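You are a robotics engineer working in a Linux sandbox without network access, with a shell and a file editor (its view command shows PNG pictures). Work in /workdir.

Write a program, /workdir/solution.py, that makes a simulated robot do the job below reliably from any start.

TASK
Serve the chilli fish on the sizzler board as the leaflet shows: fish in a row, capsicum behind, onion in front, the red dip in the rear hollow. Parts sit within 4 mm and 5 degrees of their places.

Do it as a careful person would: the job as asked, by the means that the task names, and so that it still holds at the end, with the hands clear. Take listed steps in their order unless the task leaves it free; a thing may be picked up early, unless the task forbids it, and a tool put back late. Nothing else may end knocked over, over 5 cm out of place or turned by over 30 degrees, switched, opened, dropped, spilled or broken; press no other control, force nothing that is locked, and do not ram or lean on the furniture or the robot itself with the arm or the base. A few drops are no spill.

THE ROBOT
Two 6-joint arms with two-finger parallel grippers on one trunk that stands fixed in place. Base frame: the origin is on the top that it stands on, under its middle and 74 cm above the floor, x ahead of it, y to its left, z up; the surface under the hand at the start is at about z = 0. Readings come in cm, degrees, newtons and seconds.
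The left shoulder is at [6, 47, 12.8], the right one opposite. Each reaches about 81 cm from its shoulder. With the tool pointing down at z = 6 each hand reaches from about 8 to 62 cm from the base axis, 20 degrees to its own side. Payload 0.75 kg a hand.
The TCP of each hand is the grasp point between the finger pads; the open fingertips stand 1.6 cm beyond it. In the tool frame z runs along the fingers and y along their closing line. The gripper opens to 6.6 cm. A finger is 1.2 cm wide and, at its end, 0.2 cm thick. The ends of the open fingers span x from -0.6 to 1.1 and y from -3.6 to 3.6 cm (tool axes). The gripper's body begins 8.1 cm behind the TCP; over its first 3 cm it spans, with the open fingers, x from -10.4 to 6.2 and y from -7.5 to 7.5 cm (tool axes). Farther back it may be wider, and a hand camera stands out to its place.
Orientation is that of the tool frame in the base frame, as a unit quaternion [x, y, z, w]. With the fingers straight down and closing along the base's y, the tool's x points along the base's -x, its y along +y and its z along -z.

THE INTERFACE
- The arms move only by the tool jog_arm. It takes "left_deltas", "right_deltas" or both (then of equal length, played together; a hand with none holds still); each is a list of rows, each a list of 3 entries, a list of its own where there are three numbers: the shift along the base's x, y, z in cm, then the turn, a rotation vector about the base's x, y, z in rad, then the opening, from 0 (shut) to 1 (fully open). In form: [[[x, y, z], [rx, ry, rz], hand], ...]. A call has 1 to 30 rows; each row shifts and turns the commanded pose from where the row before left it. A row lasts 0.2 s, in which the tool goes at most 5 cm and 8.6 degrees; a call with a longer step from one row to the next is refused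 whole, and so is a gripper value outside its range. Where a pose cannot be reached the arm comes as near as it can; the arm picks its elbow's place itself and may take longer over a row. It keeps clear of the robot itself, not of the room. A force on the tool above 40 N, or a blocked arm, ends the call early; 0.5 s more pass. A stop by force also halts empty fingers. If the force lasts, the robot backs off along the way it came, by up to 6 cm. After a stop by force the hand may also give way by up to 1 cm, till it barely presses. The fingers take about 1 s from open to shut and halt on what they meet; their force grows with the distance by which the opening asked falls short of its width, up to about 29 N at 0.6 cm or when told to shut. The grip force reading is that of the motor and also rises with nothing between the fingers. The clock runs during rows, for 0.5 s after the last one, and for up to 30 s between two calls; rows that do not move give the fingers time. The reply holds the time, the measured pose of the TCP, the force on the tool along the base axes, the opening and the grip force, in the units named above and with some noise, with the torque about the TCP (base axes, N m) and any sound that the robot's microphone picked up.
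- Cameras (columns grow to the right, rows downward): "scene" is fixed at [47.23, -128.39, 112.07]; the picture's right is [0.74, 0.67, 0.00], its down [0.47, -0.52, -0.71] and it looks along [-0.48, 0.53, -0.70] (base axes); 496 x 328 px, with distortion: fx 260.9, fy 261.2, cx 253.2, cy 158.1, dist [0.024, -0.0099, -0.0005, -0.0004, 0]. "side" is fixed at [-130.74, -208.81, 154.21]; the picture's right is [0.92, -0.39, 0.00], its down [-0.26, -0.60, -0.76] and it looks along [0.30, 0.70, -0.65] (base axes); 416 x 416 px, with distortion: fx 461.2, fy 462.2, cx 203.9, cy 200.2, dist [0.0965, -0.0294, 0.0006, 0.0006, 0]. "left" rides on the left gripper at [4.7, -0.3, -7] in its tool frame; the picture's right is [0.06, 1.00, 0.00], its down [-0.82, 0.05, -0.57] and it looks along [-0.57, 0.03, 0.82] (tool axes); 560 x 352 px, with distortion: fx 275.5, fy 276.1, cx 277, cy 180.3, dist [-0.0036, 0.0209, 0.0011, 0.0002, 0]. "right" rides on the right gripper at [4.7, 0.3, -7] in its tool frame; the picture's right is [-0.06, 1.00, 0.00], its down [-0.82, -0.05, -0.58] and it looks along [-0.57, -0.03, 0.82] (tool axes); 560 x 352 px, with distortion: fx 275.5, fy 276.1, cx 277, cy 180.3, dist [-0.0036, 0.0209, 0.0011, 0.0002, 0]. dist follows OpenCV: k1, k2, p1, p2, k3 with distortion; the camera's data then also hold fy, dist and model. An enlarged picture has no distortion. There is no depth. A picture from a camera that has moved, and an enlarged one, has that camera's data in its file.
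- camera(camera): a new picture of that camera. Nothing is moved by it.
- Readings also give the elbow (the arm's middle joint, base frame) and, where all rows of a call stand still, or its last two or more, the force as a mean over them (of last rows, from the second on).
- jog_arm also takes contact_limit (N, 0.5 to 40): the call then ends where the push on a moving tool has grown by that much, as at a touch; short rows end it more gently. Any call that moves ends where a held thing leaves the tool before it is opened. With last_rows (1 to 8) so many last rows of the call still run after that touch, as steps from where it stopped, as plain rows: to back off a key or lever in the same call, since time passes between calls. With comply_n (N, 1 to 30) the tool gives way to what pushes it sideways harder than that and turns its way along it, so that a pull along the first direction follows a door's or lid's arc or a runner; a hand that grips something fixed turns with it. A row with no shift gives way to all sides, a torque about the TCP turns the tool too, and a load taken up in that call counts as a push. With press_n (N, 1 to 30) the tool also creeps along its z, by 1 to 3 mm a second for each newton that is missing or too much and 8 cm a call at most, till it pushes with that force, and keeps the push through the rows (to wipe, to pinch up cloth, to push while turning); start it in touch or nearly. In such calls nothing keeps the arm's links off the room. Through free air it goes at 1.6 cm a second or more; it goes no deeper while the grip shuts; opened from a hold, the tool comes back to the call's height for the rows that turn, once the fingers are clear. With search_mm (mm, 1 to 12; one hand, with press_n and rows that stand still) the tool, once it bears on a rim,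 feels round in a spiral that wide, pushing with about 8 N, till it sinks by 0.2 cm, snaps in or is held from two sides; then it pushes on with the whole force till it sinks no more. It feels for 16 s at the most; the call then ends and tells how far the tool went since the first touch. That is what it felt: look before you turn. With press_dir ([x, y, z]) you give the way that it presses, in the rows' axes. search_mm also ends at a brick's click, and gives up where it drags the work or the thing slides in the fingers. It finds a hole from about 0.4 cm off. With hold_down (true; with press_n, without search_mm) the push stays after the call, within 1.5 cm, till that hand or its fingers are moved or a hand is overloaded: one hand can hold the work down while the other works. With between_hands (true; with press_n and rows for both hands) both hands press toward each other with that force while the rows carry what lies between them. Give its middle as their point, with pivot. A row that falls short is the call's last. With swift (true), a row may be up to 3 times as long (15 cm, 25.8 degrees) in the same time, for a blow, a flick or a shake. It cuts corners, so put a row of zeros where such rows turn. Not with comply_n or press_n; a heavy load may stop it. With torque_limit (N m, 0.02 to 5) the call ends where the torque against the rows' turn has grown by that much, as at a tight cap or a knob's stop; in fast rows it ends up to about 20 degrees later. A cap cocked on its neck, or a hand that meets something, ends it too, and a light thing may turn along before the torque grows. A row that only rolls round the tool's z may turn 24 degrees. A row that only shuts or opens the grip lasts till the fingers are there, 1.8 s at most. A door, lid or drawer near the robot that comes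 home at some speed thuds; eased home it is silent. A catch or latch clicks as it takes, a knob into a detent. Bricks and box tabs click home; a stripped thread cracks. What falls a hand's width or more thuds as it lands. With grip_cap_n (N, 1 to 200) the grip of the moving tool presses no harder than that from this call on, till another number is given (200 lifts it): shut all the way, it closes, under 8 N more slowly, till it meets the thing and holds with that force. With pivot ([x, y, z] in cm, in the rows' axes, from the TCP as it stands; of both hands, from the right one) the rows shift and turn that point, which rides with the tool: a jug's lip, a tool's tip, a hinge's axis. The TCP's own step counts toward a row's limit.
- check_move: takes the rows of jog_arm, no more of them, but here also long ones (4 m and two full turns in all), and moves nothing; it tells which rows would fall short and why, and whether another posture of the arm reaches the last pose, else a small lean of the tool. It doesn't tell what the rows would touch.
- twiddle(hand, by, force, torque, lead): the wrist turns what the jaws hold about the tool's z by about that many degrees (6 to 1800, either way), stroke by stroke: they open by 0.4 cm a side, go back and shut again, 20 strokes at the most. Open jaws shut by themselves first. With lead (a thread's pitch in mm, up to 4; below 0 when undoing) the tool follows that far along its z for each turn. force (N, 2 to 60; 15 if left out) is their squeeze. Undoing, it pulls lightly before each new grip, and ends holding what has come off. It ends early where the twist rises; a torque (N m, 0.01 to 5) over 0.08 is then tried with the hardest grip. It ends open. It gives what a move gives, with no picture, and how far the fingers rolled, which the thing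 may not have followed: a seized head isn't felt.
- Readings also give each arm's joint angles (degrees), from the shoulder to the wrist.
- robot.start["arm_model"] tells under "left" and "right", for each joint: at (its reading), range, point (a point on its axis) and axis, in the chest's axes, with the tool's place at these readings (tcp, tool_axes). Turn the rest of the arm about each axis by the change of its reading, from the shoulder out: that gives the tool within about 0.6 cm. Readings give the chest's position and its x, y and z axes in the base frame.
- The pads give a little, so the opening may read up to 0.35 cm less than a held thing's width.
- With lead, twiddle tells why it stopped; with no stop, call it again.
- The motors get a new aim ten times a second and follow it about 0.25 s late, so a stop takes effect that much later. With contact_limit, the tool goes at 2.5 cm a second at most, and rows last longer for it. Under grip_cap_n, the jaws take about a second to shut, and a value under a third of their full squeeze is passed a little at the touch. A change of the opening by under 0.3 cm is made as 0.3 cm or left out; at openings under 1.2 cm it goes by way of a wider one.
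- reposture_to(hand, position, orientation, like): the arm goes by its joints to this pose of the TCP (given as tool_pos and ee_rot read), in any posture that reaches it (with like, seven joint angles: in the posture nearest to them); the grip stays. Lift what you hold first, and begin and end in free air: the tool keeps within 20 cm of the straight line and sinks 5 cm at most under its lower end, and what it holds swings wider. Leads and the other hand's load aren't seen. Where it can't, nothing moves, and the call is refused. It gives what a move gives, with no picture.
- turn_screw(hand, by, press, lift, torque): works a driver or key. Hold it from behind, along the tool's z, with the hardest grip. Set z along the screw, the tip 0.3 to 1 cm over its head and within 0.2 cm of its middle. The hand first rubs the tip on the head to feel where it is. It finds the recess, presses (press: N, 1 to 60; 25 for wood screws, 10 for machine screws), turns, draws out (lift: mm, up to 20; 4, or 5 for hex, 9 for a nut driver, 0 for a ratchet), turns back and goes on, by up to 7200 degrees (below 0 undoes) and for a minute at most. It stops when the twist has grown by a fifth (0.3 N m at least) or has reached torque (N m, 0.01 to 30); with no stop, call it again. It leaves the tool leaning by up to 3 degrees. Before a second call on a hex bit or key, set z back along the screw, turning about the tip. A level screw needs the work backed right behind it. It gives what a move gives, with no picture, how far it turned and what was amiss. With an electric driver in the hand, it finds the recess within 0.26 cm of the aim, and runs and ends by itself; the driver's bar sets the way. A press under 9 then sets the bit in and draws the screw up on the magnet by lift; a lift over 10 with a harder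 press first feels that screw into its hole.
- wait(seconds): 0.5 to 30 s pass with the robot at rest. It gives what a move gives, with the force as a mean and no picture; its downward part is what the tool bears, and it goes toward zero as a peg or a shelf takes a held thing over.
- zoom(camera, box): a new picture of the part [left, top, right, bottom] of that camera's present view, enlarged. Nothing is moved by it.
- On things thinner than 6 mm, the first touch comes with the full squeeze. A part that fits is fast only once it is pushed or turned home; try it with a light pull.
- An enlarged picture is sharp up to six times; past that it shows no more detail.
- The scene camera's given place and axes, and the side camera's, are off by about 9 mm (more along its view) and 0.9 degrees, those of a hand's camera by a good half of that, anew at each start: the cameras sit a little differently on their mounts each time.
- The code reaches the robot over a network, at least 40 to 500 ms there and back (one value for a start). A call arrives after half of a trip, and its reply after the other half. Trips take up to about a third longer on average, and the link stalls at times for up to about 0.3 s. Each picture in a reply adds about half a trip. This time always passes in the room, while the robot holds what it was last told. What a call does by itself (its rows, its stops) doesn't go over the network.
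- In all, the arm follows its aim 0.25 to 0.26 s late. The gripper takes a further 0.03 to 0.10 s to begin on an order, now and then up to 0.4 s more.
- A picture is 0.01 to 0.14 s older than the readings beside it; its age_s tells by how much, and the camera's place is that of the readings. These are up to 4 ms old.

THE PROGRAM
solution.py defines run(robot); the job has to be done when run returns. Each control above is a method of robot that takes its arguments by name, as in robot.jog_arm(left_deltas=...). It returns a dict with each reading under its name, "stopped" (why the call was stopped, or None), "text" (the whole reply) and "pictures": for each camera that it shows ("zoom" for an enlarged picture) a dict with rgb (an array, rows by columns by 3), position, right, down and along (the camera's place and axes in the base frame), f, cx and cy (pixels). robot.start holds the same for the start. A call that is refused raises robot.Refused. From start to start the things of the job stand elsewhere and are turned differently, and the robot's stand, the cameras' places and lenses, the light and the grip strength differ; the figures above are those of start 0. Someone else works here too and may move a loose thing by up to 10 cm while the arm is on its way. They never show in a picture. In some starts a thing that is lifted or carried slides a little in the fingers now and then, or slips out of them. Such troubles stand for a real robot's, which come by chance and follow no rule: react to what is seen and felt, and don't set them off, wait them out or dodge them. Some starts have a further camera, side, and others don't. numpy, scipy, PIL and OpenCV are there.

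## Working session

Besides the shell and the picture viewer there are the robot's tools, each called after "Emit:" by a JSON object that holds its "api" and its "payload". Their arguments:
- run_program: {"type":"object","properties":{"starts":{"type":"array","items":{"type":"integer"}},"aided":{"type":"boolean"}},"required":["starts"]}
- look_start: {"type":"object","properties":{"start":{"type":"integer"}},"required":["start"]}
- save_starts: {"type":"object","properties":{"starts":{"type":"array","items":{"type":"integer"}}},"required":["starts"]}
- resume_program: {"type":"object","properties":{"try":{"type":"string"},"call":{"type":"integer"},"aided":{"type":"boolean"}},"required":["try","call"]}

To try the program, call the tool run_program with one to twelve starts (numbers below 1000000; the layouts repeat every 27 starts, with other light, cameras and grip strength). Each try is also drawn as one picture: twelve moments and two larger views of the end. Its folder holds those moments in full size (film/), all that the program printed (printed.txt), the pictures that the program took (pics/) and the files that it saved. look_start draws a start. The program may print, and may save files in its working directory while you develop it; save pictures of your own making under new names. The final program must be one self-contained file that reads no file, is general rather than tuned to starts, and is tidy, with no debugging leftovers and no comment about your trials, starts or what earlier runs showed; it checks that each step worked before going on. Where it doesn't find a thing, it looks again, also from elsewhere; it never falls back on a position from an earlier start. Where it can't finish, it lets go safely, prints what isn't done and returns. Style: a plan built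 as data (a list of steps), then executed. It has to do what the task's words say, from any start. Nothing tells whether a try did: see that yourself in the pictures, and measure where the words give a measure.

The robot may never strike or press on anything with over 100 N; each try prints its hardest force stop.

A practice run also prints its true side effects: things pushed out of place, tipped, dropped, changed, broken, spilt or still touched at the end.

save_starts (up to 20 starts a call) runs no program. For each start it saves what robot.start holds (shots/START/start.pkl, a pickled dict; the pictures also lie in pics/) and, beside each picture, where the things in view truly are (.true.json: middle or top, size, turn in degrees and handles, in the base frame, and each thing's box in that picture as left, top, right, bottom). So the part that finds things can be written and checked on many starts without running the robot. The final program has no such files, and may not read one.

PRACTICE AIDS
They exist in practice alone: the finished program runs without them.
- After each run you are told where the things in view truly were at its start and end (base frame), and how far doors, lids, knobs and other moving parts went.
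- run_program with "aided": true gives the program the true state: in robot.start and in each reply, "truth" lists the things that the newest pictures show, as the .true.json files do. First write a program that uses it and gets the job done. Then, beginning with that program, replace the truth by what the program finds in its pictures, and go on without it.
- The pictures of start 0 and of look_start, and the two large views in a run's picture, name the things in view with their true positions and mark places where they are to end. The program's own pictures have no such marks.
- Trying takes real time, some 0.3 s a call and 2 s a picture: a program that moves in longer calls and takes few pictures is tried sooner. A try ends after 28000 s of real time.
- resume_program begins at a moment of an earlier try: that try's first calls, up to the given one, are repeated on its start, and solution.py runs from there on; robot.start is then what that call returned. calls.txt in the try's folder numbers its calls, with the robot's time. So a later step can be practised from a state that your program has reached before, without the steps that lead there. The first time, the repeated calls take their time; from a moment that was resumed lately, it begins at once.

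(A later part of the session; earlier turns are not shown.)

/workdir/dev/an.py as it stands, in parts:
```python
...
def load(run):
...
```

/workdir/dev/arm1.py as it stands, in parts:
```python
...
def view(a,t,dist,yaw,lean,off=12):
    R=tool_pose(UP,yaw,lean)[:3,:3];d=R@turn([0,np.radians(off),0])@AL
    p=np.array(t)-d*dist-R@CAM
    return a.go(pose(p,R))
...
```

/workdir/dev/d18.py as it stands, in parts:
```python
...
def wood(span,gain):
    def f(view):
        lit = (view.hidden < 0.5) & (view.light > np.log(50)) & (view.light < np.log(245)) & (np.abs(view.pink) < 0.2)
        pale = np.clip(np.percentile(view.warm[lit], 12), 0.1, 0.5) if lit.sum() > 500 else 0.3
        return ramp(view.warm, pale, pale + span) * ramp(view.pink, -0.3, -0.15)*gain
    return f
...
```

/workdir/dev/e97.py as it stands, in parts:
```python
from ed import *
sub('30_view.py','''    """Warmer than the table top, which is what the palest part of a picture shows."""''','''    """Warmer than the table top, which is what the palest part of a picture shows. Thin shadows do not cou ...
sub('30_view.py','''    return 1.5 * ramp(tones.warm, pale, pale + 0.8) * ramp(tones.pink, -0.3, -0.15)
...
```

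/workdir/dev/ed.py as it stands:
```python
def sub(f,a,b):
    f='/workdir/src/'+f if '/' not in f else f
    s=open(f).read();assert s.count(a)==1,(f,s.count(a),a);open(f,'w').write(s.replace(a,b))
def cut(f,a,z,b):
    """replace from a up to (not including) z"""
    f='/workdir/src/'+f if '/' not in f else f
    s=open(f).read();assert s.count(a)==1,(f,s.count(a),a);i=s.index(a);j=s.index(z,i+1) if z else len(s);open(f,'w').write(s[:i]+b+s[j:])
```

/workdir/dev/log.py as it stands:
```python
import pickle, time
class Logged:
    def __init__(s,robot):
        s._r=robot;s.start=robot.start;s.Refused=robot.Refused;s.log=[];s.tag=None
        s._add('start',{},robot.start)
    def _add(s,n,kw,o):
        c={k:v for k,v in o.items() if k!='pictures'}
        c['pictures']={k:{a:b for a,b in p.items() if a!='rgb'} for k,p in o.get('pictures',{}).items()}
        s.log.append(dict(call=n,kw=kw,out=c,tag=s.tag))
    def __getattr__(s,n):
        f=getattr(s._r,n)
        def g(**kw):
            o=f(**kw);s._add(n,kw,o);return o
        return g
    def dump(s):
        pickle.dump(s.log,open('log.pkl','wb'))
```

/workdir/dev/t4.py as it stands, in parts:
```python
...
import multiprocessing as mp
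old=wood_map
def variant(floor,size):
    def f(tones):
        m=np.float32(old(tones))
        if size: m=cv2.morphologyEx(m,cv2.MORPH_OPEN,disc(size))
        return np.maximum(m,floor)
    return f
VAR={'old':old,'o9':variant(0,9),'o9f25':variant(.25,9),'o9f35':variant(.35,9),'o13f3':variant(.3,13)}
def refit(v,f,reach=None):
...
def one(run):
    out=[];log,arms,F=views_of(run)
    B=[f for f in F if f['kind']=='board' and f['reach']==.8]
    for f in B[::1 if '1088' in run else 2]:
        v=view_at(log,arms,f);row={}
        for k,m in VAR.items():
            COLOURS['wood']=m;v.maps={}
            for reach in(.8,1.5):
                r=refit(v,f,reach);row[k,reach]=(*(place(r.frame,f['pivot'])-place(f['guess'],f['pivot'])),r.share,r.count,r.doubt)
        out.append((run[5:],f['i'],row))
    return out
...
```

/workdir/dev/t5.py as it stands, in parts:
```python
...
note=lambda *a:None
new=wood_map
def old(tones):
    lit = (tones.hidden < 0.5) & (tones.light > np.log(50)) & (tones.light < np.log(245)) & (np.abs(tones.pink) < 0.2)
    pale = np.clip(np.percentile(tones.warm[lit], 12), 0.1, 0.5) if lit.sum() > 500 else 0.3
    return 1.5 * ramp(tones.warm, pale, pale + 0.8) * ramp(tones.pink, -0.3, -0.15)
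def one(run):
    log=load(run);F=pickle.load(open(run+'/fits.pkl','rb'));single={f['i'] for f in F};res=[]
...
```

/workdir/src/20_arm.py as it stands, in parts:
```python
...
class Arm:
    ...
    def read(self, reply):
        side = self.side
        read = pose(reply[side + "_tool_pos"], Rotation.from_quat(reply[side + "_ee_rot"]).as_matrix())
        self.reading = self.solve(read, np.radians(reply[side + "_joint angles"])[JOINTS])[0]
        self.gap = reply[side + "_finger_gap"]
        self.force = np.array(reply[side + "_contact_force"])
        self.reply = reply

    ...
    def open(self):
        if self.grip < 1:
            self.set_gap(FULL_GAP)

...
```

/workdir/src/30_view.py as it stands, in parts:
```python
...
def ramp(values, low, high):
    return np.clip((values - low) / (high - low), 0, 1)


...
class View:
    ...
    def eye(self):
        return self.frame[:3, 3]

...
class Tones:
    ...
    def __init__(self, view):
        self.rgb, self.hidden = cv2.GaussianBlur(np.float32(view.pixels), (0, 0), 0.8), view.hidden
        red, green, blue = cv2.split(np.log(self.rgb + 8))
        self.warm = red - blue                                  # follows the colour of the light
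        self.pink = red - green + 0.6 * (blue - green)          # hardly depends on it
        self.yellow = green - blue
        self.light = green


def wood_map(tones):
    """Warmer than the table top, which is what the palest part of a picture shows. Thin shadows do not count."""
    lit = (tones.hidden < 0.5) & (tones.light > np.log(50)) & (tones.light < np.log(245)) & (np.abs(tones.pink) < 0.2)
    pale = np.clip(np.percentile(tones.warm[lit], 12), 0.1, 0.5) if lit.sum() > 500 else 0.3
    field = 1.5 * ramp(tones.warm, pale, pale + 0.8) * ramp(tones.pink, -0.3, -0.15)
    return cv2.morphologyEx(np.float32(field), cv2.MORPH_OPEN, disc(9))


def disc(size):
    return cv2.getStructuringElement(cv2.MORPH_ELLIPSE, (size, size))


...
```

```bash
cd /workdir && cat > dev/e98.py <<'EOF'
from ed import *
sub('30_view.py','''cv2.MORPH_OPEN, disc(9))''','''cv2.MORPH_OPEN, disc(2 * min(round(0.2 * tones.scale), 5) + 1))''')
sub('30_view.py','''        self.rgb, self.hidden = cv2.GaussianBlur(np.float32(view.pixels), (0, 0), 0.8), view.hidden
''','''        self.rgb, self.hidden = cv2.GaussianBlur(np.float32(view.pixels), (0, 0), 0.8), view.hidden
        self.scale = view.focal / max(view.eye[2], 1)           # pixels to a cm on the table
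''')
EOF
python3 dev/e98.py; python3 dev/t5.py | cut -c1-200
python3 - <<'EOF'
s=open('dev/t4.py').read()
s=s.replace("old=wood_map\n","""new=wood_map
def old(tones):
    lit = (tones.hidden < 0.5) & (tones.light > np.log(50)) & (tones.light < np.log(245)) & (np.abs(tones.pink) < 0.2)
    pale = np.clip(np.percentile(tones.warm[lit], 12), 0.1, 0.5) if lit.sum() > 500 else 0.3
    return 1.5 * ramp(tones.warm, pale, pale + 0.8) * ramp(tones.pink, -0.3, -0.15)
""").replace("VAR={'old':old,'o9':variant(0,9),'o9f25':variant(.25,9),'o9f35':variant(.35,9),'o13f3':variant(.3,13)}","VAR={'old':old,'o9':new}").replace("B[::1 if '1088' in run else 2]","B")
open('dev/t4.py','w').write(s)
EOF
python3 dev/t4.py | cut -c1-150 | head -5; python3 - <<'EOF'
import pickle,numpy as np
np.set_printoptions(precision=2,suppress=True,linewidth=200)
R=pickle.load(open('dev/wood.pkl','rb'))
def pick(a,b): return a if a[3]>.7 or b[3]<a[3]+.07 else b
for run,i,r in R:
    o=np.array(pick(r['old',.8],r['old',1.5]));n=np.array(pick(r['o9',.8],r['o9',1.5]))
    if max(o[3],n[3])>.55 and np.linalg.norm((o-n)[:2])>.15 or n[3]>.55 and np.linalg.norm(n[:2])>.6 or n[3]<.4 and n[4]>30: print(run,i,'old',o[[0,1,3,4]],'new',n[[0,1,3,4]])
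EOF
```

```text
027_start1084 old sc 0.51 board [36.76  2.33] -86.35 sh35 0.99 bias [-0.82 -0.15 -0.02  0.99  0.24  0.86] | later@336 0.91 [36.68  2.36] -86.37
027_start1084 new sc 0.52 board [36.75  2.33] -86.36 sh35 0.99 bias [-0.82 -0.14 -0.04  1.    0.24  0.85] | later@336 0.84 [36.68  2.35] -86.39
027_start1088 old sc 0.46 board [30.05 -2.8 ] -91.98 sh35 0.93 bias [-0.55 -0.52  0.6   0.57 -0.01 -1.73] | later@741 0.82 [29.94 -2.78] -92.08
027_start1088 new sc 0.46 board [30.05 -2.79] -91.98 sh35 0.93 bias [-0.54 -0.51  0.59  0.56 -0.   -1.73] | later@741 0.79 [29.94 -2.79] -92.12
027_start1090 old sc 0.46 board [33.91 13.55] -84.36 sh35 0.94 bias [-2.99  0.02 -0.43  7.17  1.76 -1.43] | later@220 0.83 [34.28 13.52] -85.18
027_start1090 new sc 0.46 board [33.91 13.55] -84.38 sh35 0.93 bias [-2.97  0.04 -0.45  7.17  1.78 -1.43] | later@220 0.80 [34.28 13.52] -85.20
027_start1093 old sc 0.68 board [30.59 -2.29] -84.03 sh35 0.98 bias [ 0.04 -0.   -0.24 -0.14  1.15 -0.62] | later@638 0.91 [30.56 -2.27] -84.05
027_start1093 new sc 0.68 board [30.59 -2.29] -84.04 sh35 0.98 bias [ 0.05  0.02 -0.26 -0.15  1.16 -0.62] | later@638 0.90 [30.56 -2.28] -84.09
027_start1094 old sc 0.59 board [35.11  8.57] -89.03 sh35 0.94 bias [ 0.6  -0.13  0.07 -0.7   0.3  -2.12] | later@738 0.88 [35.06  8.51] -89.00
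027_start1094 new sc 0.60 board [35.09  8.59] -89.05 sh35 0.97 bias [ 0.63 -0.13  0.08 -0.71  0.29 -2.09] | later@738 0.83 [35.04  8.53] -88.97
027_start1096 old sc 0.64 board [33.6   2.96] -96.91 sh35 0.93 bias [-0.65 -0.1   0.31  1.19  0.66 -0.7 ] | later@771 0.96 [33.58  2.97] -96.95
027_start1096 new sc 0.65 board [33.58  2.96] -96.90 sh35 0.93 bias [-0.63 -0.09  0.31  1.18  0.65 -0.68] | later@771 0.94 [33.58  2.97] -96.97
027_start1100 old sc 0.66 board [29.43 -0.47] -90.72 sh35 0.94 bias [ 0.48 -0.33  0.22 -1.48 -0.22 -2.78] | later@466 0.85 [29.31 -0.5 ] -90.79
027_start1100 new sc 0.66 board [29.42 -0.46] -90.74 sh35 0.94 bias [ 0.47 -0.3   0.19 -1.47 -0.21 -2.82] | later@466 0.84 [29.32 -0.5 ] -90.84
027_start1087 old sc 0.52 board [35.88 -1.54] -92.09 sh35 1.00 bias [-0.72 -0.4   0.43  1.62  0.38 -2.76] | later@201 0.91 [35.87 -1.57] -92.15
027_start1087 new sc 0.52 board [35.88 -1.54] -92.08 sh35 1.00 bias [-0.74 -0.38  0.4   1.64  0.4  -2.78] | later@201 0.82 [35.87 -1.58] -92.15
1881 1658
old 0.8 diff 50/90/99/max [0. 0. 0. 0.] share 1/5/50 [0.618 0.801 0.974] n>.3 []
old 1.5 diff 50/90/99/max [0.    0.002 0.45  1.63 ] share 1/5/50 [0.561 0.787 0.974] n>.3 [('start100', 68), ('start100', 70), ('start100', 113), ('st
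o9 0.8 diff 50/90/99/max [0.002 0.011 0.142 1.727] share 1/5/50 [0.633 0.801 0.973] n>.3 [('start104', 678), ('start83', 239), ('start86', 692), ('sta
o9 1.5 diff 50/90/99/max [0.002 0.013 0.475 1.727] share 1/5/50 [0.564 0.793 0.973] n>.3 [('start100', 68), ('start100', 70), ('start100', 1080), ('st
024_start104 585 old [-0.05  0.2   0.3  59.  ] new [-0.07  0.19  0.25 59.  ]
024_start104 669 old [-0.07 -0.71  0.78 37.  ] new [-0.06 -0.48  0.53 36.  ]
024_start104 678 old [ 0.09 -0.61  0.64 22.  ] new [ 0.06 -0.83  0.72 20.  ]
024_start104 688 old [-0.09 -0.61  0.62 41.  ] new [-0.11 -0.6   0.57 42.  ]
024_start83 173 old [ 0.8  -0.05  0.73 64.  ] new [-0.19 -0.01  0.99 26.  ]
024_start83 239 old [-0.25 -0.44  0.86 18.  ] new [-0.19  0.01  0.55 11.  ]
024_start83 296 old [ 0.8  -0.06  0.66 71.  ] new [-0.19 -0.01  0.99 28.  ]
024_start83 418 old [ 0.8  -0.06  0.64 71.  ] new [-0.19 -0.01  0.99 29.  ]
024_start83 537 old [ 0.8  -0.06  0.65 71.  ] new [-0.19 -0.02  0.99 28.  ]
024_start86 692 old [ 0.6  -0.04  0.75 19.  ] new [-0.07 -0.04  0.57 14.  ]
024_start86 694 old [-0.63  0.09  0.78 16.  ] new [-0.65  0.09  0.77 16.  ]
024_start86 697 old [ 0.47 -0.02  0.71 19.  ] new [-0.04 -0.03  0.45 11.  ]
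024_start86 705 old [-0.14  0.23  0.35 59.  ] new [-0.55 -0.02  0.83 57.  ]
024_start87 522 old [ 0.89 -0.07  0.55 52.  ] new [-0.06  0.    0.65 15.  ]
024_start92 373 old [ 0.82 -0.1   0.73 41.  ] new [ 0.03 -0.    0.57 26.  ]
024_start93 125 old [-0.28  0.31  0.82 18.  ] new [-0.2  -0.01  0.6  12.  ]
024_start93 428 old [ 0.07  0.32  0.35 82.  ] new [ 0.06 -0.02  0.94 43.  ]
027_start1080 122 old [-0.37  0.31  0.66 18.  ] new [-0.28  0.    0.58 12.  ]
027_start1081 566 old [ 0.84 -0.03  0.64 32.  ] new [-0.17  0.01  0.25  5.  ]
027_start1084 405 old [ 0.83 -0.1   0.77 34.  ] new [ 0.03 -0.09  0.82 17.  ]
027_start1084 409 old [-0.72  0.05  0.97 22.  ] new [-0.72  0.05  0.98 22.  ]
027_start1087 622 old [-0.13 -0.39  0.97 54.  ] new [-0.06  0.    0.97 49.  ]
027_start1088 672 old [-0.05 -0.87  0.82 19.  ] new [ 0.02 -0.02  0.5  11.  ]
027_start1088 679 old [-0.05 -0.77  0.8  54.  ] new [-0.05  0.96  0.97 44.  ]
027_start1088 784 old [-0.23 -0.66  0.62 14.  ] new [-0.23 -0.65  0.55 14.  ]
027_start1088 791 old [-0.03 -0.69  0.79 40.  ] new [ 0.02  0.94  0.9  38.  ]
027_start1088 1050 old [-0.31 -0.67  0.77 18.  ] new [-0.24  0.33  0.61 13.  ]
027_start1088 1072 old [-0.11  0.93  0.96 28.  ] new [-0.11  0.93  0.92 28.  ]
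027_start1089 73 old [ 0.13  0.01  0.56 20.  ] new [ 0.32  0.03  0.51 21.  ]
027_start1093 607 old [-0.08 -0.43  0.77 19.  ] new [-0.11 -0.01  0.52 12.  ]
027_start1094 115 old [-0.25  0.33  0.91 22.  ] new [-0.15  0.    0.79 17.  ]
027_start1096 225 old [ 0.87 -0.11  0.61 59.  ] new [-0.08  0.01  0.21 51.  ]
027_start1096 482 old [ 0.88 -0.18  0.46 61.  ] new [-0.04 -0.08  0.79 16.  ]
027_start1100 545 old [ 0.79 -0.15  0.83 27.  ] new [-0.14 -0.14  0.55 13.  ]
```

```bash
cd /workdir; ls; wc -l src/*.py; cat dev/x12.py; cat dev/mk2.sh; cat dev/final.sh
```

```text
__pycache__
dev
old
pics
runs
shots
solution.py
src
start0
tab.py
   101 src/10_geom.py
   207 src/20_arm.py
   220 src/30_view.py
   214 src/40_shapes.py
   126 src/45_sight.py
    68 src/50_calib.py
   182 src/55_kinds.py
   231 src/60_scene.py
    89 src/65_route.py
   536 src/70_work.py
    28 src/80_plan.py
  2002 total
PLAN[:]=[s for s in PLAN if s.what=='spoon']
#!/bin/bash
cd /workdir; cat src/[1-8]*.py dev/log.py dev/dbg.py $1 > solution.py; python3 -m py_compile solution.py
#!/bin/bash
cd /workdir; cat src/[1-8]*.py | grep -v "#DBG" > solution.py; python3 -m py_compile solution.py
```

```bash
cd /workdir; cat src/70_work.py
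```

```text
# ------------------------------------------------------------------ the work

# Places for the hands, as x, y to the hand's own side, yaw toward that side, and lean.
PARK = (26, 40, 0, 0)
SURVEYS = [[(43, 14, 0, 0), (28, 6, 0, -18), (25, 26, 0, -18), (37, 34, 0, -18), (43, 54, 0, -18), (28, 54, 0, -18)],
           [(32, 58, 0, -12), (34, 46, 70, -6), (34, 42, -70, -6), (32, 24, -90, -6), (30, 8, -90, -6), (30, 6, 0, -6)]]
# Where the hands look at the board from, as x, y to the hand's own side and z, to calibrate the joints.
BOARD_LOOKS = [(-4, 36, 14), (2, 28, 24), (10, 24, 16), (0, 10, 14), (-14, 6, 13), (-12, 18, 25), (-18, 24, 13)]
# A step is given up after so many moves; each trouble counts as three.
PATIENCE = 30


def close(first, second):
    """Whether two poses are only a small correction apart."""
    return apart(first, second) < 1.5 and twist(first, second) < 20


def slide_of(tool):
    """The way up that runs along the fingers' faces."""
    return unit(UP - tool[2, 1] * tool[:3, 1])


class Load:
    """A thing in hand. Its hold is its pose in the tool frame, and its origin where it was taken from."""

    def __init__(self, arm, thing, grip, shape):
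        self.arm, self.thing, self.grip, self.shape, self.origin = arm, thing, grip, shape, thing.frame
        self.hold = self.first_hold = inverse(arm.pose) @ thing.frame

    def cloud(self):
        return place(self.hold, self.thing.kind.cloud)

    def swung(self, frame, angle):
        """A pose turned about the pinch, the way that the thing's weight pulls."""
        pinch = self.grip.pinch
        sag = unit(np.cross(place(frame, self.thing.kind.cloud.mean(0)) - place(frame, pinch), -UP))
        return shifted(frame @ pose(pinch), np.r_[0, 0, 0, sag * np.radians(angle)]) @ pose(-pinch)

    def space(self):
        """The points in the tool frame that the thing fills, as it lies now and as it would if it sagged."""
        sagged = self.first_hold @ self.swung(np.eye(4), self.thing.kind.sway)
        return np.vstack([self.cloud(), place(sagged, self.thing.kind.cloud)])

    def guesses(self, tool):
        """Poses that the thing may have now: as it was taken, as last seen, slid down, or swung about the pinch."""
        frame = tool @ self.hold
        swung = [self.swung(frame, angle) for angle in (7, 14, -7, 21, -14, 28, -21, 35)]
        guesses = [tool @ self.first_hold, frame, moved(frame, -0.6 * slide_of(tool)), *swung]
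        return guesses[1:] if self.thing.kind.bears else guesses

    def measure(self, view):
        """Takes up how the thing lies between the fingers."""
        kind = self.thing.kind
        if self.arm.gap < max(self.grip.width - 1.2, 0.15):
            raise Trouble("the %s has left the fingers" % kind.name)
        sigma = ((0.1, 0.1, 0.1, 0.08, 0.08, 0.03) if kind.bears else
                 (0.2, 0.2, 0.2, 0.04, 0.04, 0.04 if kind.turns == 1 else 0.001))
        found = best((fit(self.shape, [view], guess, sigma, 0.7, (), self.grip.pinch)
                      for guess in self.guesses(view.tool)), 0.92 if kind.bears else 0.75)
        note("   feel", "%.2f %d %.2f" % found[1:], offset(view.tool @ self.first_hold @ pose(self.grip.pinch), found.frame @ pose(self.grip.pinch)) * [1, 1, 1, 57, 57, 57], "tilt %.1f gap %.2f" % (tilt_of(found.frame), self.arm.gap), truly(view, self.thing, found.frame))  #DBG
        if found.share > 0.4:
            self.hold = inverse(view.tool) @ found.frame
        elif len(self.shape.outline(view, found.frame)[0]) > 14:
            raise Trouble("the %s does not lie in the fingers as it should" % kind.name)
        self.thing.frame = view.tool @ self.hold

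    def held(self):
        return self.arm.gap > 0.2 and "left the tool" not in (self.arm.reply["stopped"] or "")

    def setting(self, frame):
        """The tool pose that sets the thing down at a pose, and how much higher it first touches."""
        kind, held = self.thing.kind, self.grip.tool @ self.hold
        level = levelled(held, self.grip.pinch)
        if kind.turns > 1:
            return frame @ pose(-level[:3, 3]) @ self.grip.tool, 0.0
        tool = frame @ inverse(level) @ self.grip.tool
        return tool, place(frame, kind.cloud)[:, 2].min() - place(tool, self.cloud())[:, 2].min()


class Waiter:
    """Serves things with both arms, one arm at a time."""

    def __init__(self, robot, plan):
        self.arms = [Arm(robot, side) for side in ("left", "right")]
        self.plan, self.scene, self.load = plan, None, None
        self.served = {}                        # the steps that are done, each with its thing
        self.passed = set()                     # the steps that have been done at some time
        self.spent = collections.Counter()      # the moves and troubles of each step
        self.aim = np.eye(4)                    # the tool pose last tried
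        self.mishaps = []                       # the tool poses at which something went wrong
        self.troubles = {}                      # what last went wrong in each step

    # Looking round.

    def stand(self, arm, x, y, yaw, lean):
        arm.drift = np.eye(4)
        goal = tool_pose((x, arm.sign * y, 23), arm.sign * yaw, lean)
        if self.scene is None:
            arm.glide(goal, 3.0)
        else:
            self.travel(arm, goal)

    def park(self, arm):
        if apart(arm.pose, flat(PARK[0], arm.sign * PARK[1])) > 3:
            self.stand(arm, *PARK)

    def sweep(self, places):
        views = []
        for arm in self.arms:
            self.take_over(arm)
            for spot in places:
                self.stand(arm, *spot)
                arm.open()
                views.append(arm.look())
        return views

    def calibrate(self):
        """Finds how the cameras sit and how far the joints' readings are off. Gives the views taken."""
        for arm in self.arms:
            arm.bias = np.zeros(6)
        views = self.sweep(SURVEYS[0])
        for arm in self.arms:
            share = calibrate_mount(arm, [view for view in views if view.arm is arm])
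            note("mount", arm.side, "%.2f" % share)  #DBG
            if share < 0.6:
                raise Trouble("the %s camera does not show the fingers as it should" % arm.side)
        for view in views:
            view.update()
        board, score = Overhead(views, "is wood", 2.0).find(36.6, 22, range(-180, 0, 3), 1)[0]
        if score < 0.3:
            raise Trouble("the board is not to be seen")
        for arm in self.arms[::-1]:
            self.take_over(arm)
            for x, y, z in BOARD_LOOKS:
                spot, target = place(flat(*board[:3, 3]), [(x, arm.sign * y, z), (0, arm.sign * 4, 2)])
                toward = target - spot
                lean = np.clip(np.degrees(np.arctan2(np.hypot(*toward[:2]) + 4, 7 - toward[2])) - 28, -12, 15)
                goal = arm.drawn_in(tool_pose(spot, np.degrees(np.arctan2(toward[1], toward[0])), lean))
                if arm.strain(moved(goal, -0.5 * UP)) <= 1 or arm.strain(goal) <= 1:
                    arm.glide(goal, 3.0)
                    views.append(arm.look())
        board, shares = calibrate_joints(views, board)
        note("board", board[:2, 3], yaw_of(board), np.array(shares), *(np.degrees(arm.bias) for arm in self.arms))  #DBG
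        if np.percentile(shares, 35) < 0.55:
            raise Trouble("the views of the board do not agree")
        return views

    def survey(self):
        """Takes in the whole scene anew; looks again from elsewhere if something is missing."""
        views = self.sweep(SURVEYS[0]) if self.scene else self.calibrate()
        before, self.scene = self.scene, Scene(views, self.scene)
        if self.scene.missing():
            self.scene = Scene(views + self.sweep(SURVEYS[1]), before, tumbled=True)
        note("SURVEY, missing", self.scene.missing())  #DBG
        self.served = {step: thing for step in self.served if self.scene.all(step.on)
                       for thing in self.scene.all(step.what) if self.error(step, thing.frame) < 1.6 * step.lenience}

    def align(self, view, bearer, spot):
        """Aligns a view with a bearer round a spot; a served dish helps with the board. Gives the doubt."""
        for dish in self.scene.all("dish"):
            if bearer.kind.name == "board" and dish in self.served.values():
                self.scene.align(view, dish, spot)
        return self.scene.align(view, bearer, spot)

    def anchor(self, view, thing, seen, height):
        """Corrects the arm's drift so that a thing is seen where it is known to be, and measures those round it."""
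        spot = place(thing.frame, thing.kind.middle)
        view.arm.drift = moved(view.arm.drift, (spot - place(seen, thing.kind.middle)) * [1, 1, height])
        view.update()
        for other in self.scene.things:
            if other not in (thing, *self.served.values()) and not other.kind.bears and other.outside(spot) < 6:
                near = self.scene.sight(other, view, reach=0.4)
                if near.share > 0.6:
                    other.frame = self.scene.standing(other.kind, near.frame)

    def measure(self, view, thing):
        """Finds where a thing stands. The doubt of the fit that it gives includes that about the thing's bearer."""
        bearer = self.scene.bearer_of(thing)
        doubt = self.align(view, bearer, place(thing.frame, thing.kind.middle))
        found = self.scene.sight(thing, view, 0.68)
        note("   measure", thing.kind.name, "%.2f %d %.2f" % found[1:], found.frame[:3, 3], "%.1f" % yaw_of(found.frame), truly(view, thing, found.frame))  #DBG
        on_tray = bearer.kind.name == "tray"
        if found.share > 0.55:
            thing.frame = self.scene.standing(thing.kind, found.frame)
            self.anchor(view, thing, found.frame, on_tray or np.isinf(doubt))
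        return found._replace(doubt=0.0 if on_tray else min(max(found.doubt, doubt), 1.0))

    def home(self, arm, thing, enough):
        """Finds where the hand is against a thing that it is about to take. Gives the view."""
        kind, view, bearer = thing.kind, arm.look(), self.scene.bearer_of(thing)
        spot = place(thing.frame, kind.middle)
        aligned = bearer.kind.name != "tray" and self.align(view, bearer, spot) < np.inf
        found = self.scene.sight(thing, view, enough)
        note("   home", kind.name, "%.2f %d %.2f" % found[1:], found.frame[:3, 3], "%.1f" % yaw_of(found.frame), truly(view, thing, found.frame))  #DBG
        if found.share > 0.45:
            if twist(found.frame, thing.frame) > 3 and found.count >= 22:
                thing.frame = flat(*spot, yaw_of(found.frame)) @ pose(-kind.middle)
            self.anchor(view, thing, found.frame, not aligned)
        elif found.count >= 22:
            raise Trouble("the %s is not where it was" % kind.name)
        return view

    def viewpoint(self, thing, tried):
        """An arm and a tool pose for a steep view of a thing, unlike those tried."""
        length, width, _ = np.ptp(thing.kind.cloud, axis=0)
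        spot = place(thing.frame, thing.kind.cloud.mean(0) * [1, 1, 0] + UP)
        back, choices = (12 + 0.6 * length) * np.array([-0.3, 0, 0.95]), []
        for arm in self.arms:
            for yaw in range(0, 360, 15):
                for lean in (-16, -8, 0, 10, 20, 30):
                    tool = tool_pose(spot, yaw, lean) @ pose(-arm.mount[:3, 3] - back)
                    way = np.linalg.norm(offset(arm.pose, tool) * [1, 1, 1, 10, 10, 10])
                    endwise = (length - width) / 4 * abs(np.cos(np.radians(yaw - yaw_of(thing.frame))))
                    cost = 2 * arm.strain(tool) + abs(lean + 14) / 15 + way / 25 + endwise
                    choices.append((cost + shunned(tool, self.mishaps + tried, 4), arm, tool))
        cost, arm, tool = min(choices, key=lambda choice: choice[0])
        if np.isinf(cost):
            raise Trouble("the %s is out of reach" % thing.kind.name)
        return arm, tool

    def inspect(self, thing, marginal=lambda frame: False):
        """Brings a hand's camera over a thing and measures it. Gives the last view.

        While that leaves doubt, or marginal holds for the pose found, it looks from elsewhere too.
        """
        tried, frames, weights, upright = [], [], [], not thing.kind.lies
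        while len(tried) < 3:
            arm, self.aim = self.viewpoint(thing, tried)
            tried.append(self.aim)
            view = self.look_from(arm, self.aim)
            found = self.measure(view, thing)
            upright = upright or found.share > (0.78 if thing.kind.turns == 1 else 0.86)
            if not upright and (found.share < 0.55 or len(tried) == 2):
                beside = [self.look_from(arm, self.aim @ pose((0, y, 0))) for y in (3.8, -3.8)]
                self.scene.examine(thing, [view, *beside])
                if not thing.upright():
                    return view
                frames, weights, upright = [], [], True
            elif found.share > 0.55:
                frames.append(thing.frame)
                weights.append(min(found.share / 0.7, 1) ** 8 / (found.doubt ** 2 + 0.05 ** 2))
                steps = [offset(thing.frame, frame) for frame in frames]
                thing.frame = shifted(thing.frame, np.average(steps, 0, weights))
                if upright and sum(weights) > 95 and found.share > 0.66 and not marginal(thing.frame):
                    break
        if not frames:
            raise Trouble("the %s is not where it was" % thing.kind.name)
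        return view

    # Moving.

    def take_over(self, arm):
        for other in self.arms:
            if other is not arm:
                self.park(other)

    def travel(self, arm, goal, step=2.5):
        """Takes the hand and what it holds to a pose, or as near above it as keeps them clear of everything."""
        points, margin = hand_cloud(arm.gap, arm.gap), 1.5
        if self.load:
            points, margin = np.vstack([points, self.load.space()]), 1.0
        relief = self.scene.relief(self.load and self.load.thing)
        tools = arm.way(goal, step)
        lifts = []
        for tool in tools:
            spots = place(arm.drawn_in(moved(tool, 3 * UP)), points) - 3 * UP
            lifts.append(max((relief.top(spots, 1.2) + margin - spots[:, 2]).max(), 0))
        lifts = ndimage.maximum_filter1d(lifts, 3)
        if lifts[0] > 0.3:
            arm.glide(moved(tools[0], lifts[0] * UP), 1.5)
        if apart(arm.pose, goal) > 9:
            arm.drift = np.eye(4)
        tools = [arm.drawn_in(moved(tool, lift * UP)) for tool, lift in zip(tools, lifts)]
        arm.follow(tools[1:])
        if arm.miss(tools[-1]) > 0.8:
            arm.go(tools[-1], within=0.8)

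    def look_from(self, arm, tool):
        self.take_over(arm)
        self.travel(arm, tool)
        arm.open()
        return arm.look()

    def grasp(self, arm, thing, grip):
        """Closes the fingers on a thing. Gives it as a load."""
        kind = thing.kind
        self.aim = thing.frame @ grip.tool
        self.take_over(arm)
        self.travel(arm, self.aim @ pose((0, 0, -6)))
        self.home(arm, thing, 0.68)
        relief = self.scene.relief(thing)
        room = room_for(kind, thing.frame, grip, relief)
        if room is None:
            raise Trouble("there is no room for the fingers at the %s" % kind.name)
        arm.set_gap(opening(grip, room))
        hand = place(thing.frame @ grip.tool, hand_cloud(opening(grip, room), grip.width))
        low = np.clip((relief.top(hand) + 0.1 - hand[:, 2]).max(), 0, kind.brush)
        high = max(kind.cloud[:, 2].max() + 0.5 - place(grip.tool, TIP)[2], 1.5)
        slide = slide_of(self.aim)
        for height, step in ((high, 1.5), (low + 0.35, 0.6)):
            arm.go(moved(thing.frame @ grip.tool, height * slide), step, 0.12, 2)
            view = self.home(arm, thing, 0.45)
        shape = kind.shape if kind.bears else Trace(kind.shape, view, thing.frame, self.scene.in_front(thing))
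        self.aim = moved(thing.frame @ grip.tool, low * slide)
        arm.go(self.aim, 0.3, 0.15, 4, press=kind.force + 3)
        note("  at", room, offset(arm.pose, self.aim), arm.force)  #DBG
        if arm.pose[2, 3] - self.aim[2, 3] > (0.15 if arm.force[2] > 12 else 0.3):
            raise Trouble("the fingers do not get down beside the %s" % kind.name)
        arm.set_gap(0, grip_cap_n=kind.force)
        note("  shut", arm.gap, grip.width, arm.reply[arm.side + "_finger_force"])  #DBG
        if not max(grip.width - 0.75, 0.2) < arm.gap < grip.width + 0.2:
            raise Trouble("the fingers did not close on the %s as they should" % kind.name)
        return Load(arm, thing, grip, shape)

    def nudge(self, load, frame):
        """Slides a thing to a pose without lifting it, so that what it bears stays in place."""
        arm, thing = load.arm, load.thing
        for _ in range(3):
            load.measure(arm.look())
            if apart(thing.frame, frame) < 0.06 and twist(thing.frame, frame) < 0.4:
                break
            shift = frame @ inverse(flat(*thing.frame[:2, 3], frame[2, 3], yaw_of(thing.frame)))
            note("  nudge", offset(arm.pose, shift @ arm.pose) * [1, 1, 1, 57, 57, 57], arm.force)  #DBG
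            arm.go(shift @ arm.pose, 0.2, 0.06, 2)
        self.withdraw(load, frame)

    def lift(self, load):
        self.load, arm = load, load.arm
        lever = np.linalg.norm(load.thing.kind.cloud - load.grip.pinch, axis=1).max()
        arm.go(arm.drawn_in(moved(arm.pose, (0.8 + 0.3 * lever) * UP)), 0.8)
        load.measure(arm.look())

    def aim_load(self, station):
        """Looks at the thing in hand and at where it is to go. Gives its setting."""
        load, frame, view = self.load, station.frame, self.load.arm.look()
        load.measure(view)
        if not close(load.origin, frame):
            self.align(view, station.bearer, place(frame, load.grip.pinch * [1, 1, 0]))
        note("  put", offset(load.arm.pose, load.setting(frame)[0]) * [1, 1, 1, 57, 57, 57], "%.2f" % load.setting(frame)[1])  #DBG
        return load.setting(frame)

    def put(self, station):
        """Sets down the thing in hand. It is let go high enough that the fingers do not drag what is under them."""
        arm, thing, grip, frame = self.load.arm, self.load.thing, self.load.grip, station.frame
        kind, self.aim = thing.kind, frame @ grip.tool
        self.travel(arm, self.load.setting(frame)[0])
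        tool, touch = self.aim_load(station)
        arm.go(arm.drawn_in(moved(tool, max(arm.pose[2, 3] - tool[2, 3], touch + 1) * UP)), 1.0, 0.15, 2)
        tool, touch = self.aim_load(station)
        arm.go(arm.drawn_in(moved(tool, (touch + 0.9) * UP)), 0.8, 0.1, 2)
        tool, touch = self.aim_load(station)
        hover = 0.4 if station.bearer.kind.name == "dish" else 0.7
        arm.go(arm.drawn_in(moved(tool, (touch + hover) * UP)), 0.3, 0.07, 3)
        hand = place(tool, hand_cloud(arm.gap + 1, arm.gap))
        drop = np.clip((self.scene.relief(thing).top(hand) + 0.45 - hand[:, 2]).max(), kind.drop, 0.25)
        for rub in kind.rubs:
            arm.follow(arm.way(moved(tool, frame[:3, :2] @ rub + drop * UP), 0.25)[1:], 3)
            note("  rub", offset(arm.pose, tool) * [1, 1, 1, 57, 57, 57], arm.force)  #DBG
        arm.go(moved(tool, drop * UP), 0.3, 0.15, 1)
        note("  set", offset(arm.pose, tool) * [1, 1, 1, 57, 57, 57], arm.force, "drop %.2f" % drop)  #DBG
        self.withdraw(self.load, frame)

    def withdraw(self, load, frame):
        """Opens the fingers as far as there is room, and lifts them off a thing that stands at a pose."""
        arm = load.arm
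        room = room_for(load.thing.kind, frame, load.grip, self.scene.relief(load.thing)) or ROOMS[-1]
        arm.set_gap(max(opening(load.grip, room), arm.gap + 0.6))
        self.release(load.thing, frame)
        arm.glide(moved(arm.pose, 2.8 * slide_of(arm.pose)), 0.6)

    def release(self, thing, frame):
        """Takes note that a thing has been let go at a pose."""
        if not thing.upright():
            spot, thing.kind = place(frame, thing.kind.middle), KINDS[thing.kind.name]
            frame = self.scene.standing(thing.kind, flat(*spot, yaw_of(frame)))
        thing.frame, self.load = frame, None

    def put_back(self):
        """Lowers the thing in hand to where it came from or, failing that, where it is. Gives its pose."""
        load, arm = self.load, self.load.arm
        with contextlib.suppress(Trouble):
            tool, touch = load.setting(load.origin)
            self.travel(arm, tool)
            arm.go(moved(tool, (touch / 2 + 0.2) * UP), 0.5, 0.3, 1)
            return load.origin
        frame = levelled(arm.pose @ load.hold, load.grip.pinch)
        frame[2, 3] = self.scene.relief(load.thing).top(place(frame, load.thing.kind.cloud)).max()
        if load.held():
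            with contextlib.suppress(Trouble):
                arm.glide(moved(load.setting(frame)[0], 0.3 * UP), 0.5)
        return frame

    def let_go(self):
        """After trouble: sets down what is still held, and lifts the hands clear."""
        if load := self.load:
            self.release(load.thing, self.put_back() if load.held() else load.origin)
            load.arm.set_gap(max(load.arm.gap + 0.6, load.grip.width + 0.5))
        for arm in self.arms:
            if arm.pose[2, 3] < 15:
                arm.set_gap(max(arm.grip * FULL_GAP, arm.gap + 0.6 * (arm.grip == 0)))
                arm.glide(moved(arm.pose, 5 * slide_of(arm.pose)), 1.0)

    # Serving.

    def places(self, step):
        """A step's place by its bearer as that stands, and by the board."""
        bearers = [self.scene.one(step.on).frame, self.scene.one("board").frame @ flat(*DISH_SEAT)]
        return [frame @ flat(*step.seat) for frame in bearers[:1 + (step.on == "dish")]]

    def goal(self, step):
        places = self.places(step)
        return Station(self.scene.one(step.on), shifted(places[0], offset(places[0], places[-1]) / 2), 0.0)

    def error(self, step, frame):
        """How far a pose is off a step's place, as a multiple of what the step allows."""
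        twists = [twist(frame, goal) * (KINDS[step.what].turns == 1) for goal in self.places(step)]
        return max(max(apart(frame, goal) for goal in self.places(step)) / step.shift, max(twists) / step.twist)

    def choose(self, step):
        """The thing for a step: the one at its place, or else one that has strayed, or the easiest to bring."""
        goal, things = self.goal(step), self.scene.all(step.what)
        loose = [thing for thing in things if thing not in self.served.values()]
        places = [self.goal(other).frame for other in self.plan if other.what == step.what and other is not step]
        spare = [thing for thing in loose if all(apart(thing.frame, frame) > 1.5 for frame in places)]
        if not spare:
            raise Trouble("no %s is to be seen" % step.what)
        near = min(spare, key=lambda thing: apart(thing.frame, goal.frame))
        if len(spare) == 1 or self.scene.bearer_of(near).kind.name == "dish":
            return near
        return min(spare, key=lambda thing: first_leg(self.scene, self.arms, thing, goal, self.mishaps).cost
                   + apart(thing.frame, goal.frame) / 50)

    def check_neighbours(self, view, thing):
        """Takes back the steps whose things, next to one just set down, look as if they had been pushed."""
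        for step, other in list(self.served.items()):
            if other is not thing and not other.kind.bears and other.outside(thing.frame[:3, 3]) < 5:
                near = self.scene.sight(other, view)
                if near.count > 25 and (near.share < 0.5 or self.error(step, near.frame) > 1.5):
                    note("UNSERVE", step.what, near.share, self.error(step, near.frame))  #DBG
                    del self.served[step]

    def move(self, thing, station):
        """Takes a thing one leg of the way to a station, or with none to a rest. Gives that leg."""
        leg = first_leg(self.scene, self.arms, thing, station, self.mishaps)
        if np.isinf(leg.cost):
            raise Trouble("there is no way to move the %s" % thing.kind.name)
        note("LEG", leg.arm.side, leg.grip.pinch, leg.grip.width, "tip %.2f lean %d" % (place(leg.grip.tool, TIP)[2], np.degrees(np.arcsin(leg.grip.tool[2, 0]))), "cost %.1f" % leg.cost, leg.start[:2, 3], "->", leg.end.frame[:3, 3], "%d" % yaw_of(leg.end.frame), "tilt %d" % tilt_of(leg.end.frame))  #DBG
        thing.frame = leg.start
        load = self.grasp(leg.arm, thing, leg.grip)
        if thing.kind.bears and close(leg.start, leg.end.frame):
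            self.nudge(load, leg.end.frame)
        else:
            self.lift(load)
            self.put(leg.end)
        return leg

    def make_way(self, step, thing):
        """Takes to a rest whatever has strayed onto the place where a step's thing is to go."""
        goal = self.goal(step)
        footprint = place(goal.frame, 0.9 * KINDS[step.what].cloud)

        def in_the_way(other):
            return self.scene.bearer_of(other) is goal.bearer and Relief([other.levels()]).top(footprint).any()

        for other in self.scene.things:
            if other is not thing and not other.kind.bears and in_the_way(other):
                self.inspect(other)
                if in_the_way(other):
                    note("IN THE WAY", other.kind.name)  #DBG
                    self.served = {done: served for done, served in self.served.items() if served is not other}
                    self.move(other, None)

    def serve(self, step):
        """Brings a thing to its place and checks it there. The more often it has been moved, the more is let pass."""
        thing = self.choose(step)
        for moves in itertools.count():
            limit = step.lenience if step in self.passed and not moves else np.interp(moves, (2, 6), (1, step.lenience))
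            view = self.inspect(thing, lambda frame: min(limit, 1.05) < self.error(step, frame) < limit + 0.5)
            note("CHECK", step.what, moves, "%.2f %.1f" % (apart(thing.frame, self.goal(step).frame), wrap(yaw_of(thing.frame) - yaw_of(self.goal(step).frame))), "t=%d" % max(arm.reply["t"] for arm in self.arms), verdict(step))  #DBG
            if thing.upright() and self.error(step, thing.frame) < limit:
                self.served[step] = thing
                self.passed.add(step)
                self.spent[step] = min(self.spent[step], PATIENCE - 6)
                if moves:
                    self.check_neighbours(view, thing)
                return
            self.spent[step] += 1
            if self.spent[step] > PATIENCE:
                raise Trouble("the %s cannot be brought to its place" % step.what)
            self.make_way(step, thing)
            leg = self.move(thing, self.goal(step))
            if thing.kind.bears and not close(leg.start, leg.end.frame):
                self.survey()
                thing = self.choose(step)

    def next_step(self, urgent):
        """The first step that is neither done nor given up; none if the first of all has been given up."""
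        steps = [step for step in urgent + self.plan if step not in self.served and self.spent[step] < PATIENCE]
        return steps[0] if steps and self.spent[self.plan[0]] < PATIENCE else None

    def go_through(self):
        """Does or checks each step of the plan in its order.

        After trouble it looks round and goes on from there, first of all with what may have been dropped.
        """
        self.served, unsure, urgent = {}, self.scene is None, []
        while step := self.next_step(urgent):
            try:
                if unsure:
                    self.let_go()
                    self.survey()
                else:
                    self.serve(step)
                    urgent = []
                unsure = False
            except Trouble as trouble:
                note("TROUBLE", step.what, trouble)  #DBG
                self.spent[step] += 3
                self.mishaps.append(self.aim)
                self.troubles[step], unsure = trouble, True
                urgent = [step] if self.load else urgent

    def work(self):
        """Goes through the plan till a whole round finds everything in its place."""
        spent = None
        while spent != self.spent:
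            spent = self.spent.copy()
            note("ROUND")  #DBG
            self.go_through()

    def leave(self):
        self.let_go()
        for arm in self.arms:
            self.park(arm)
```

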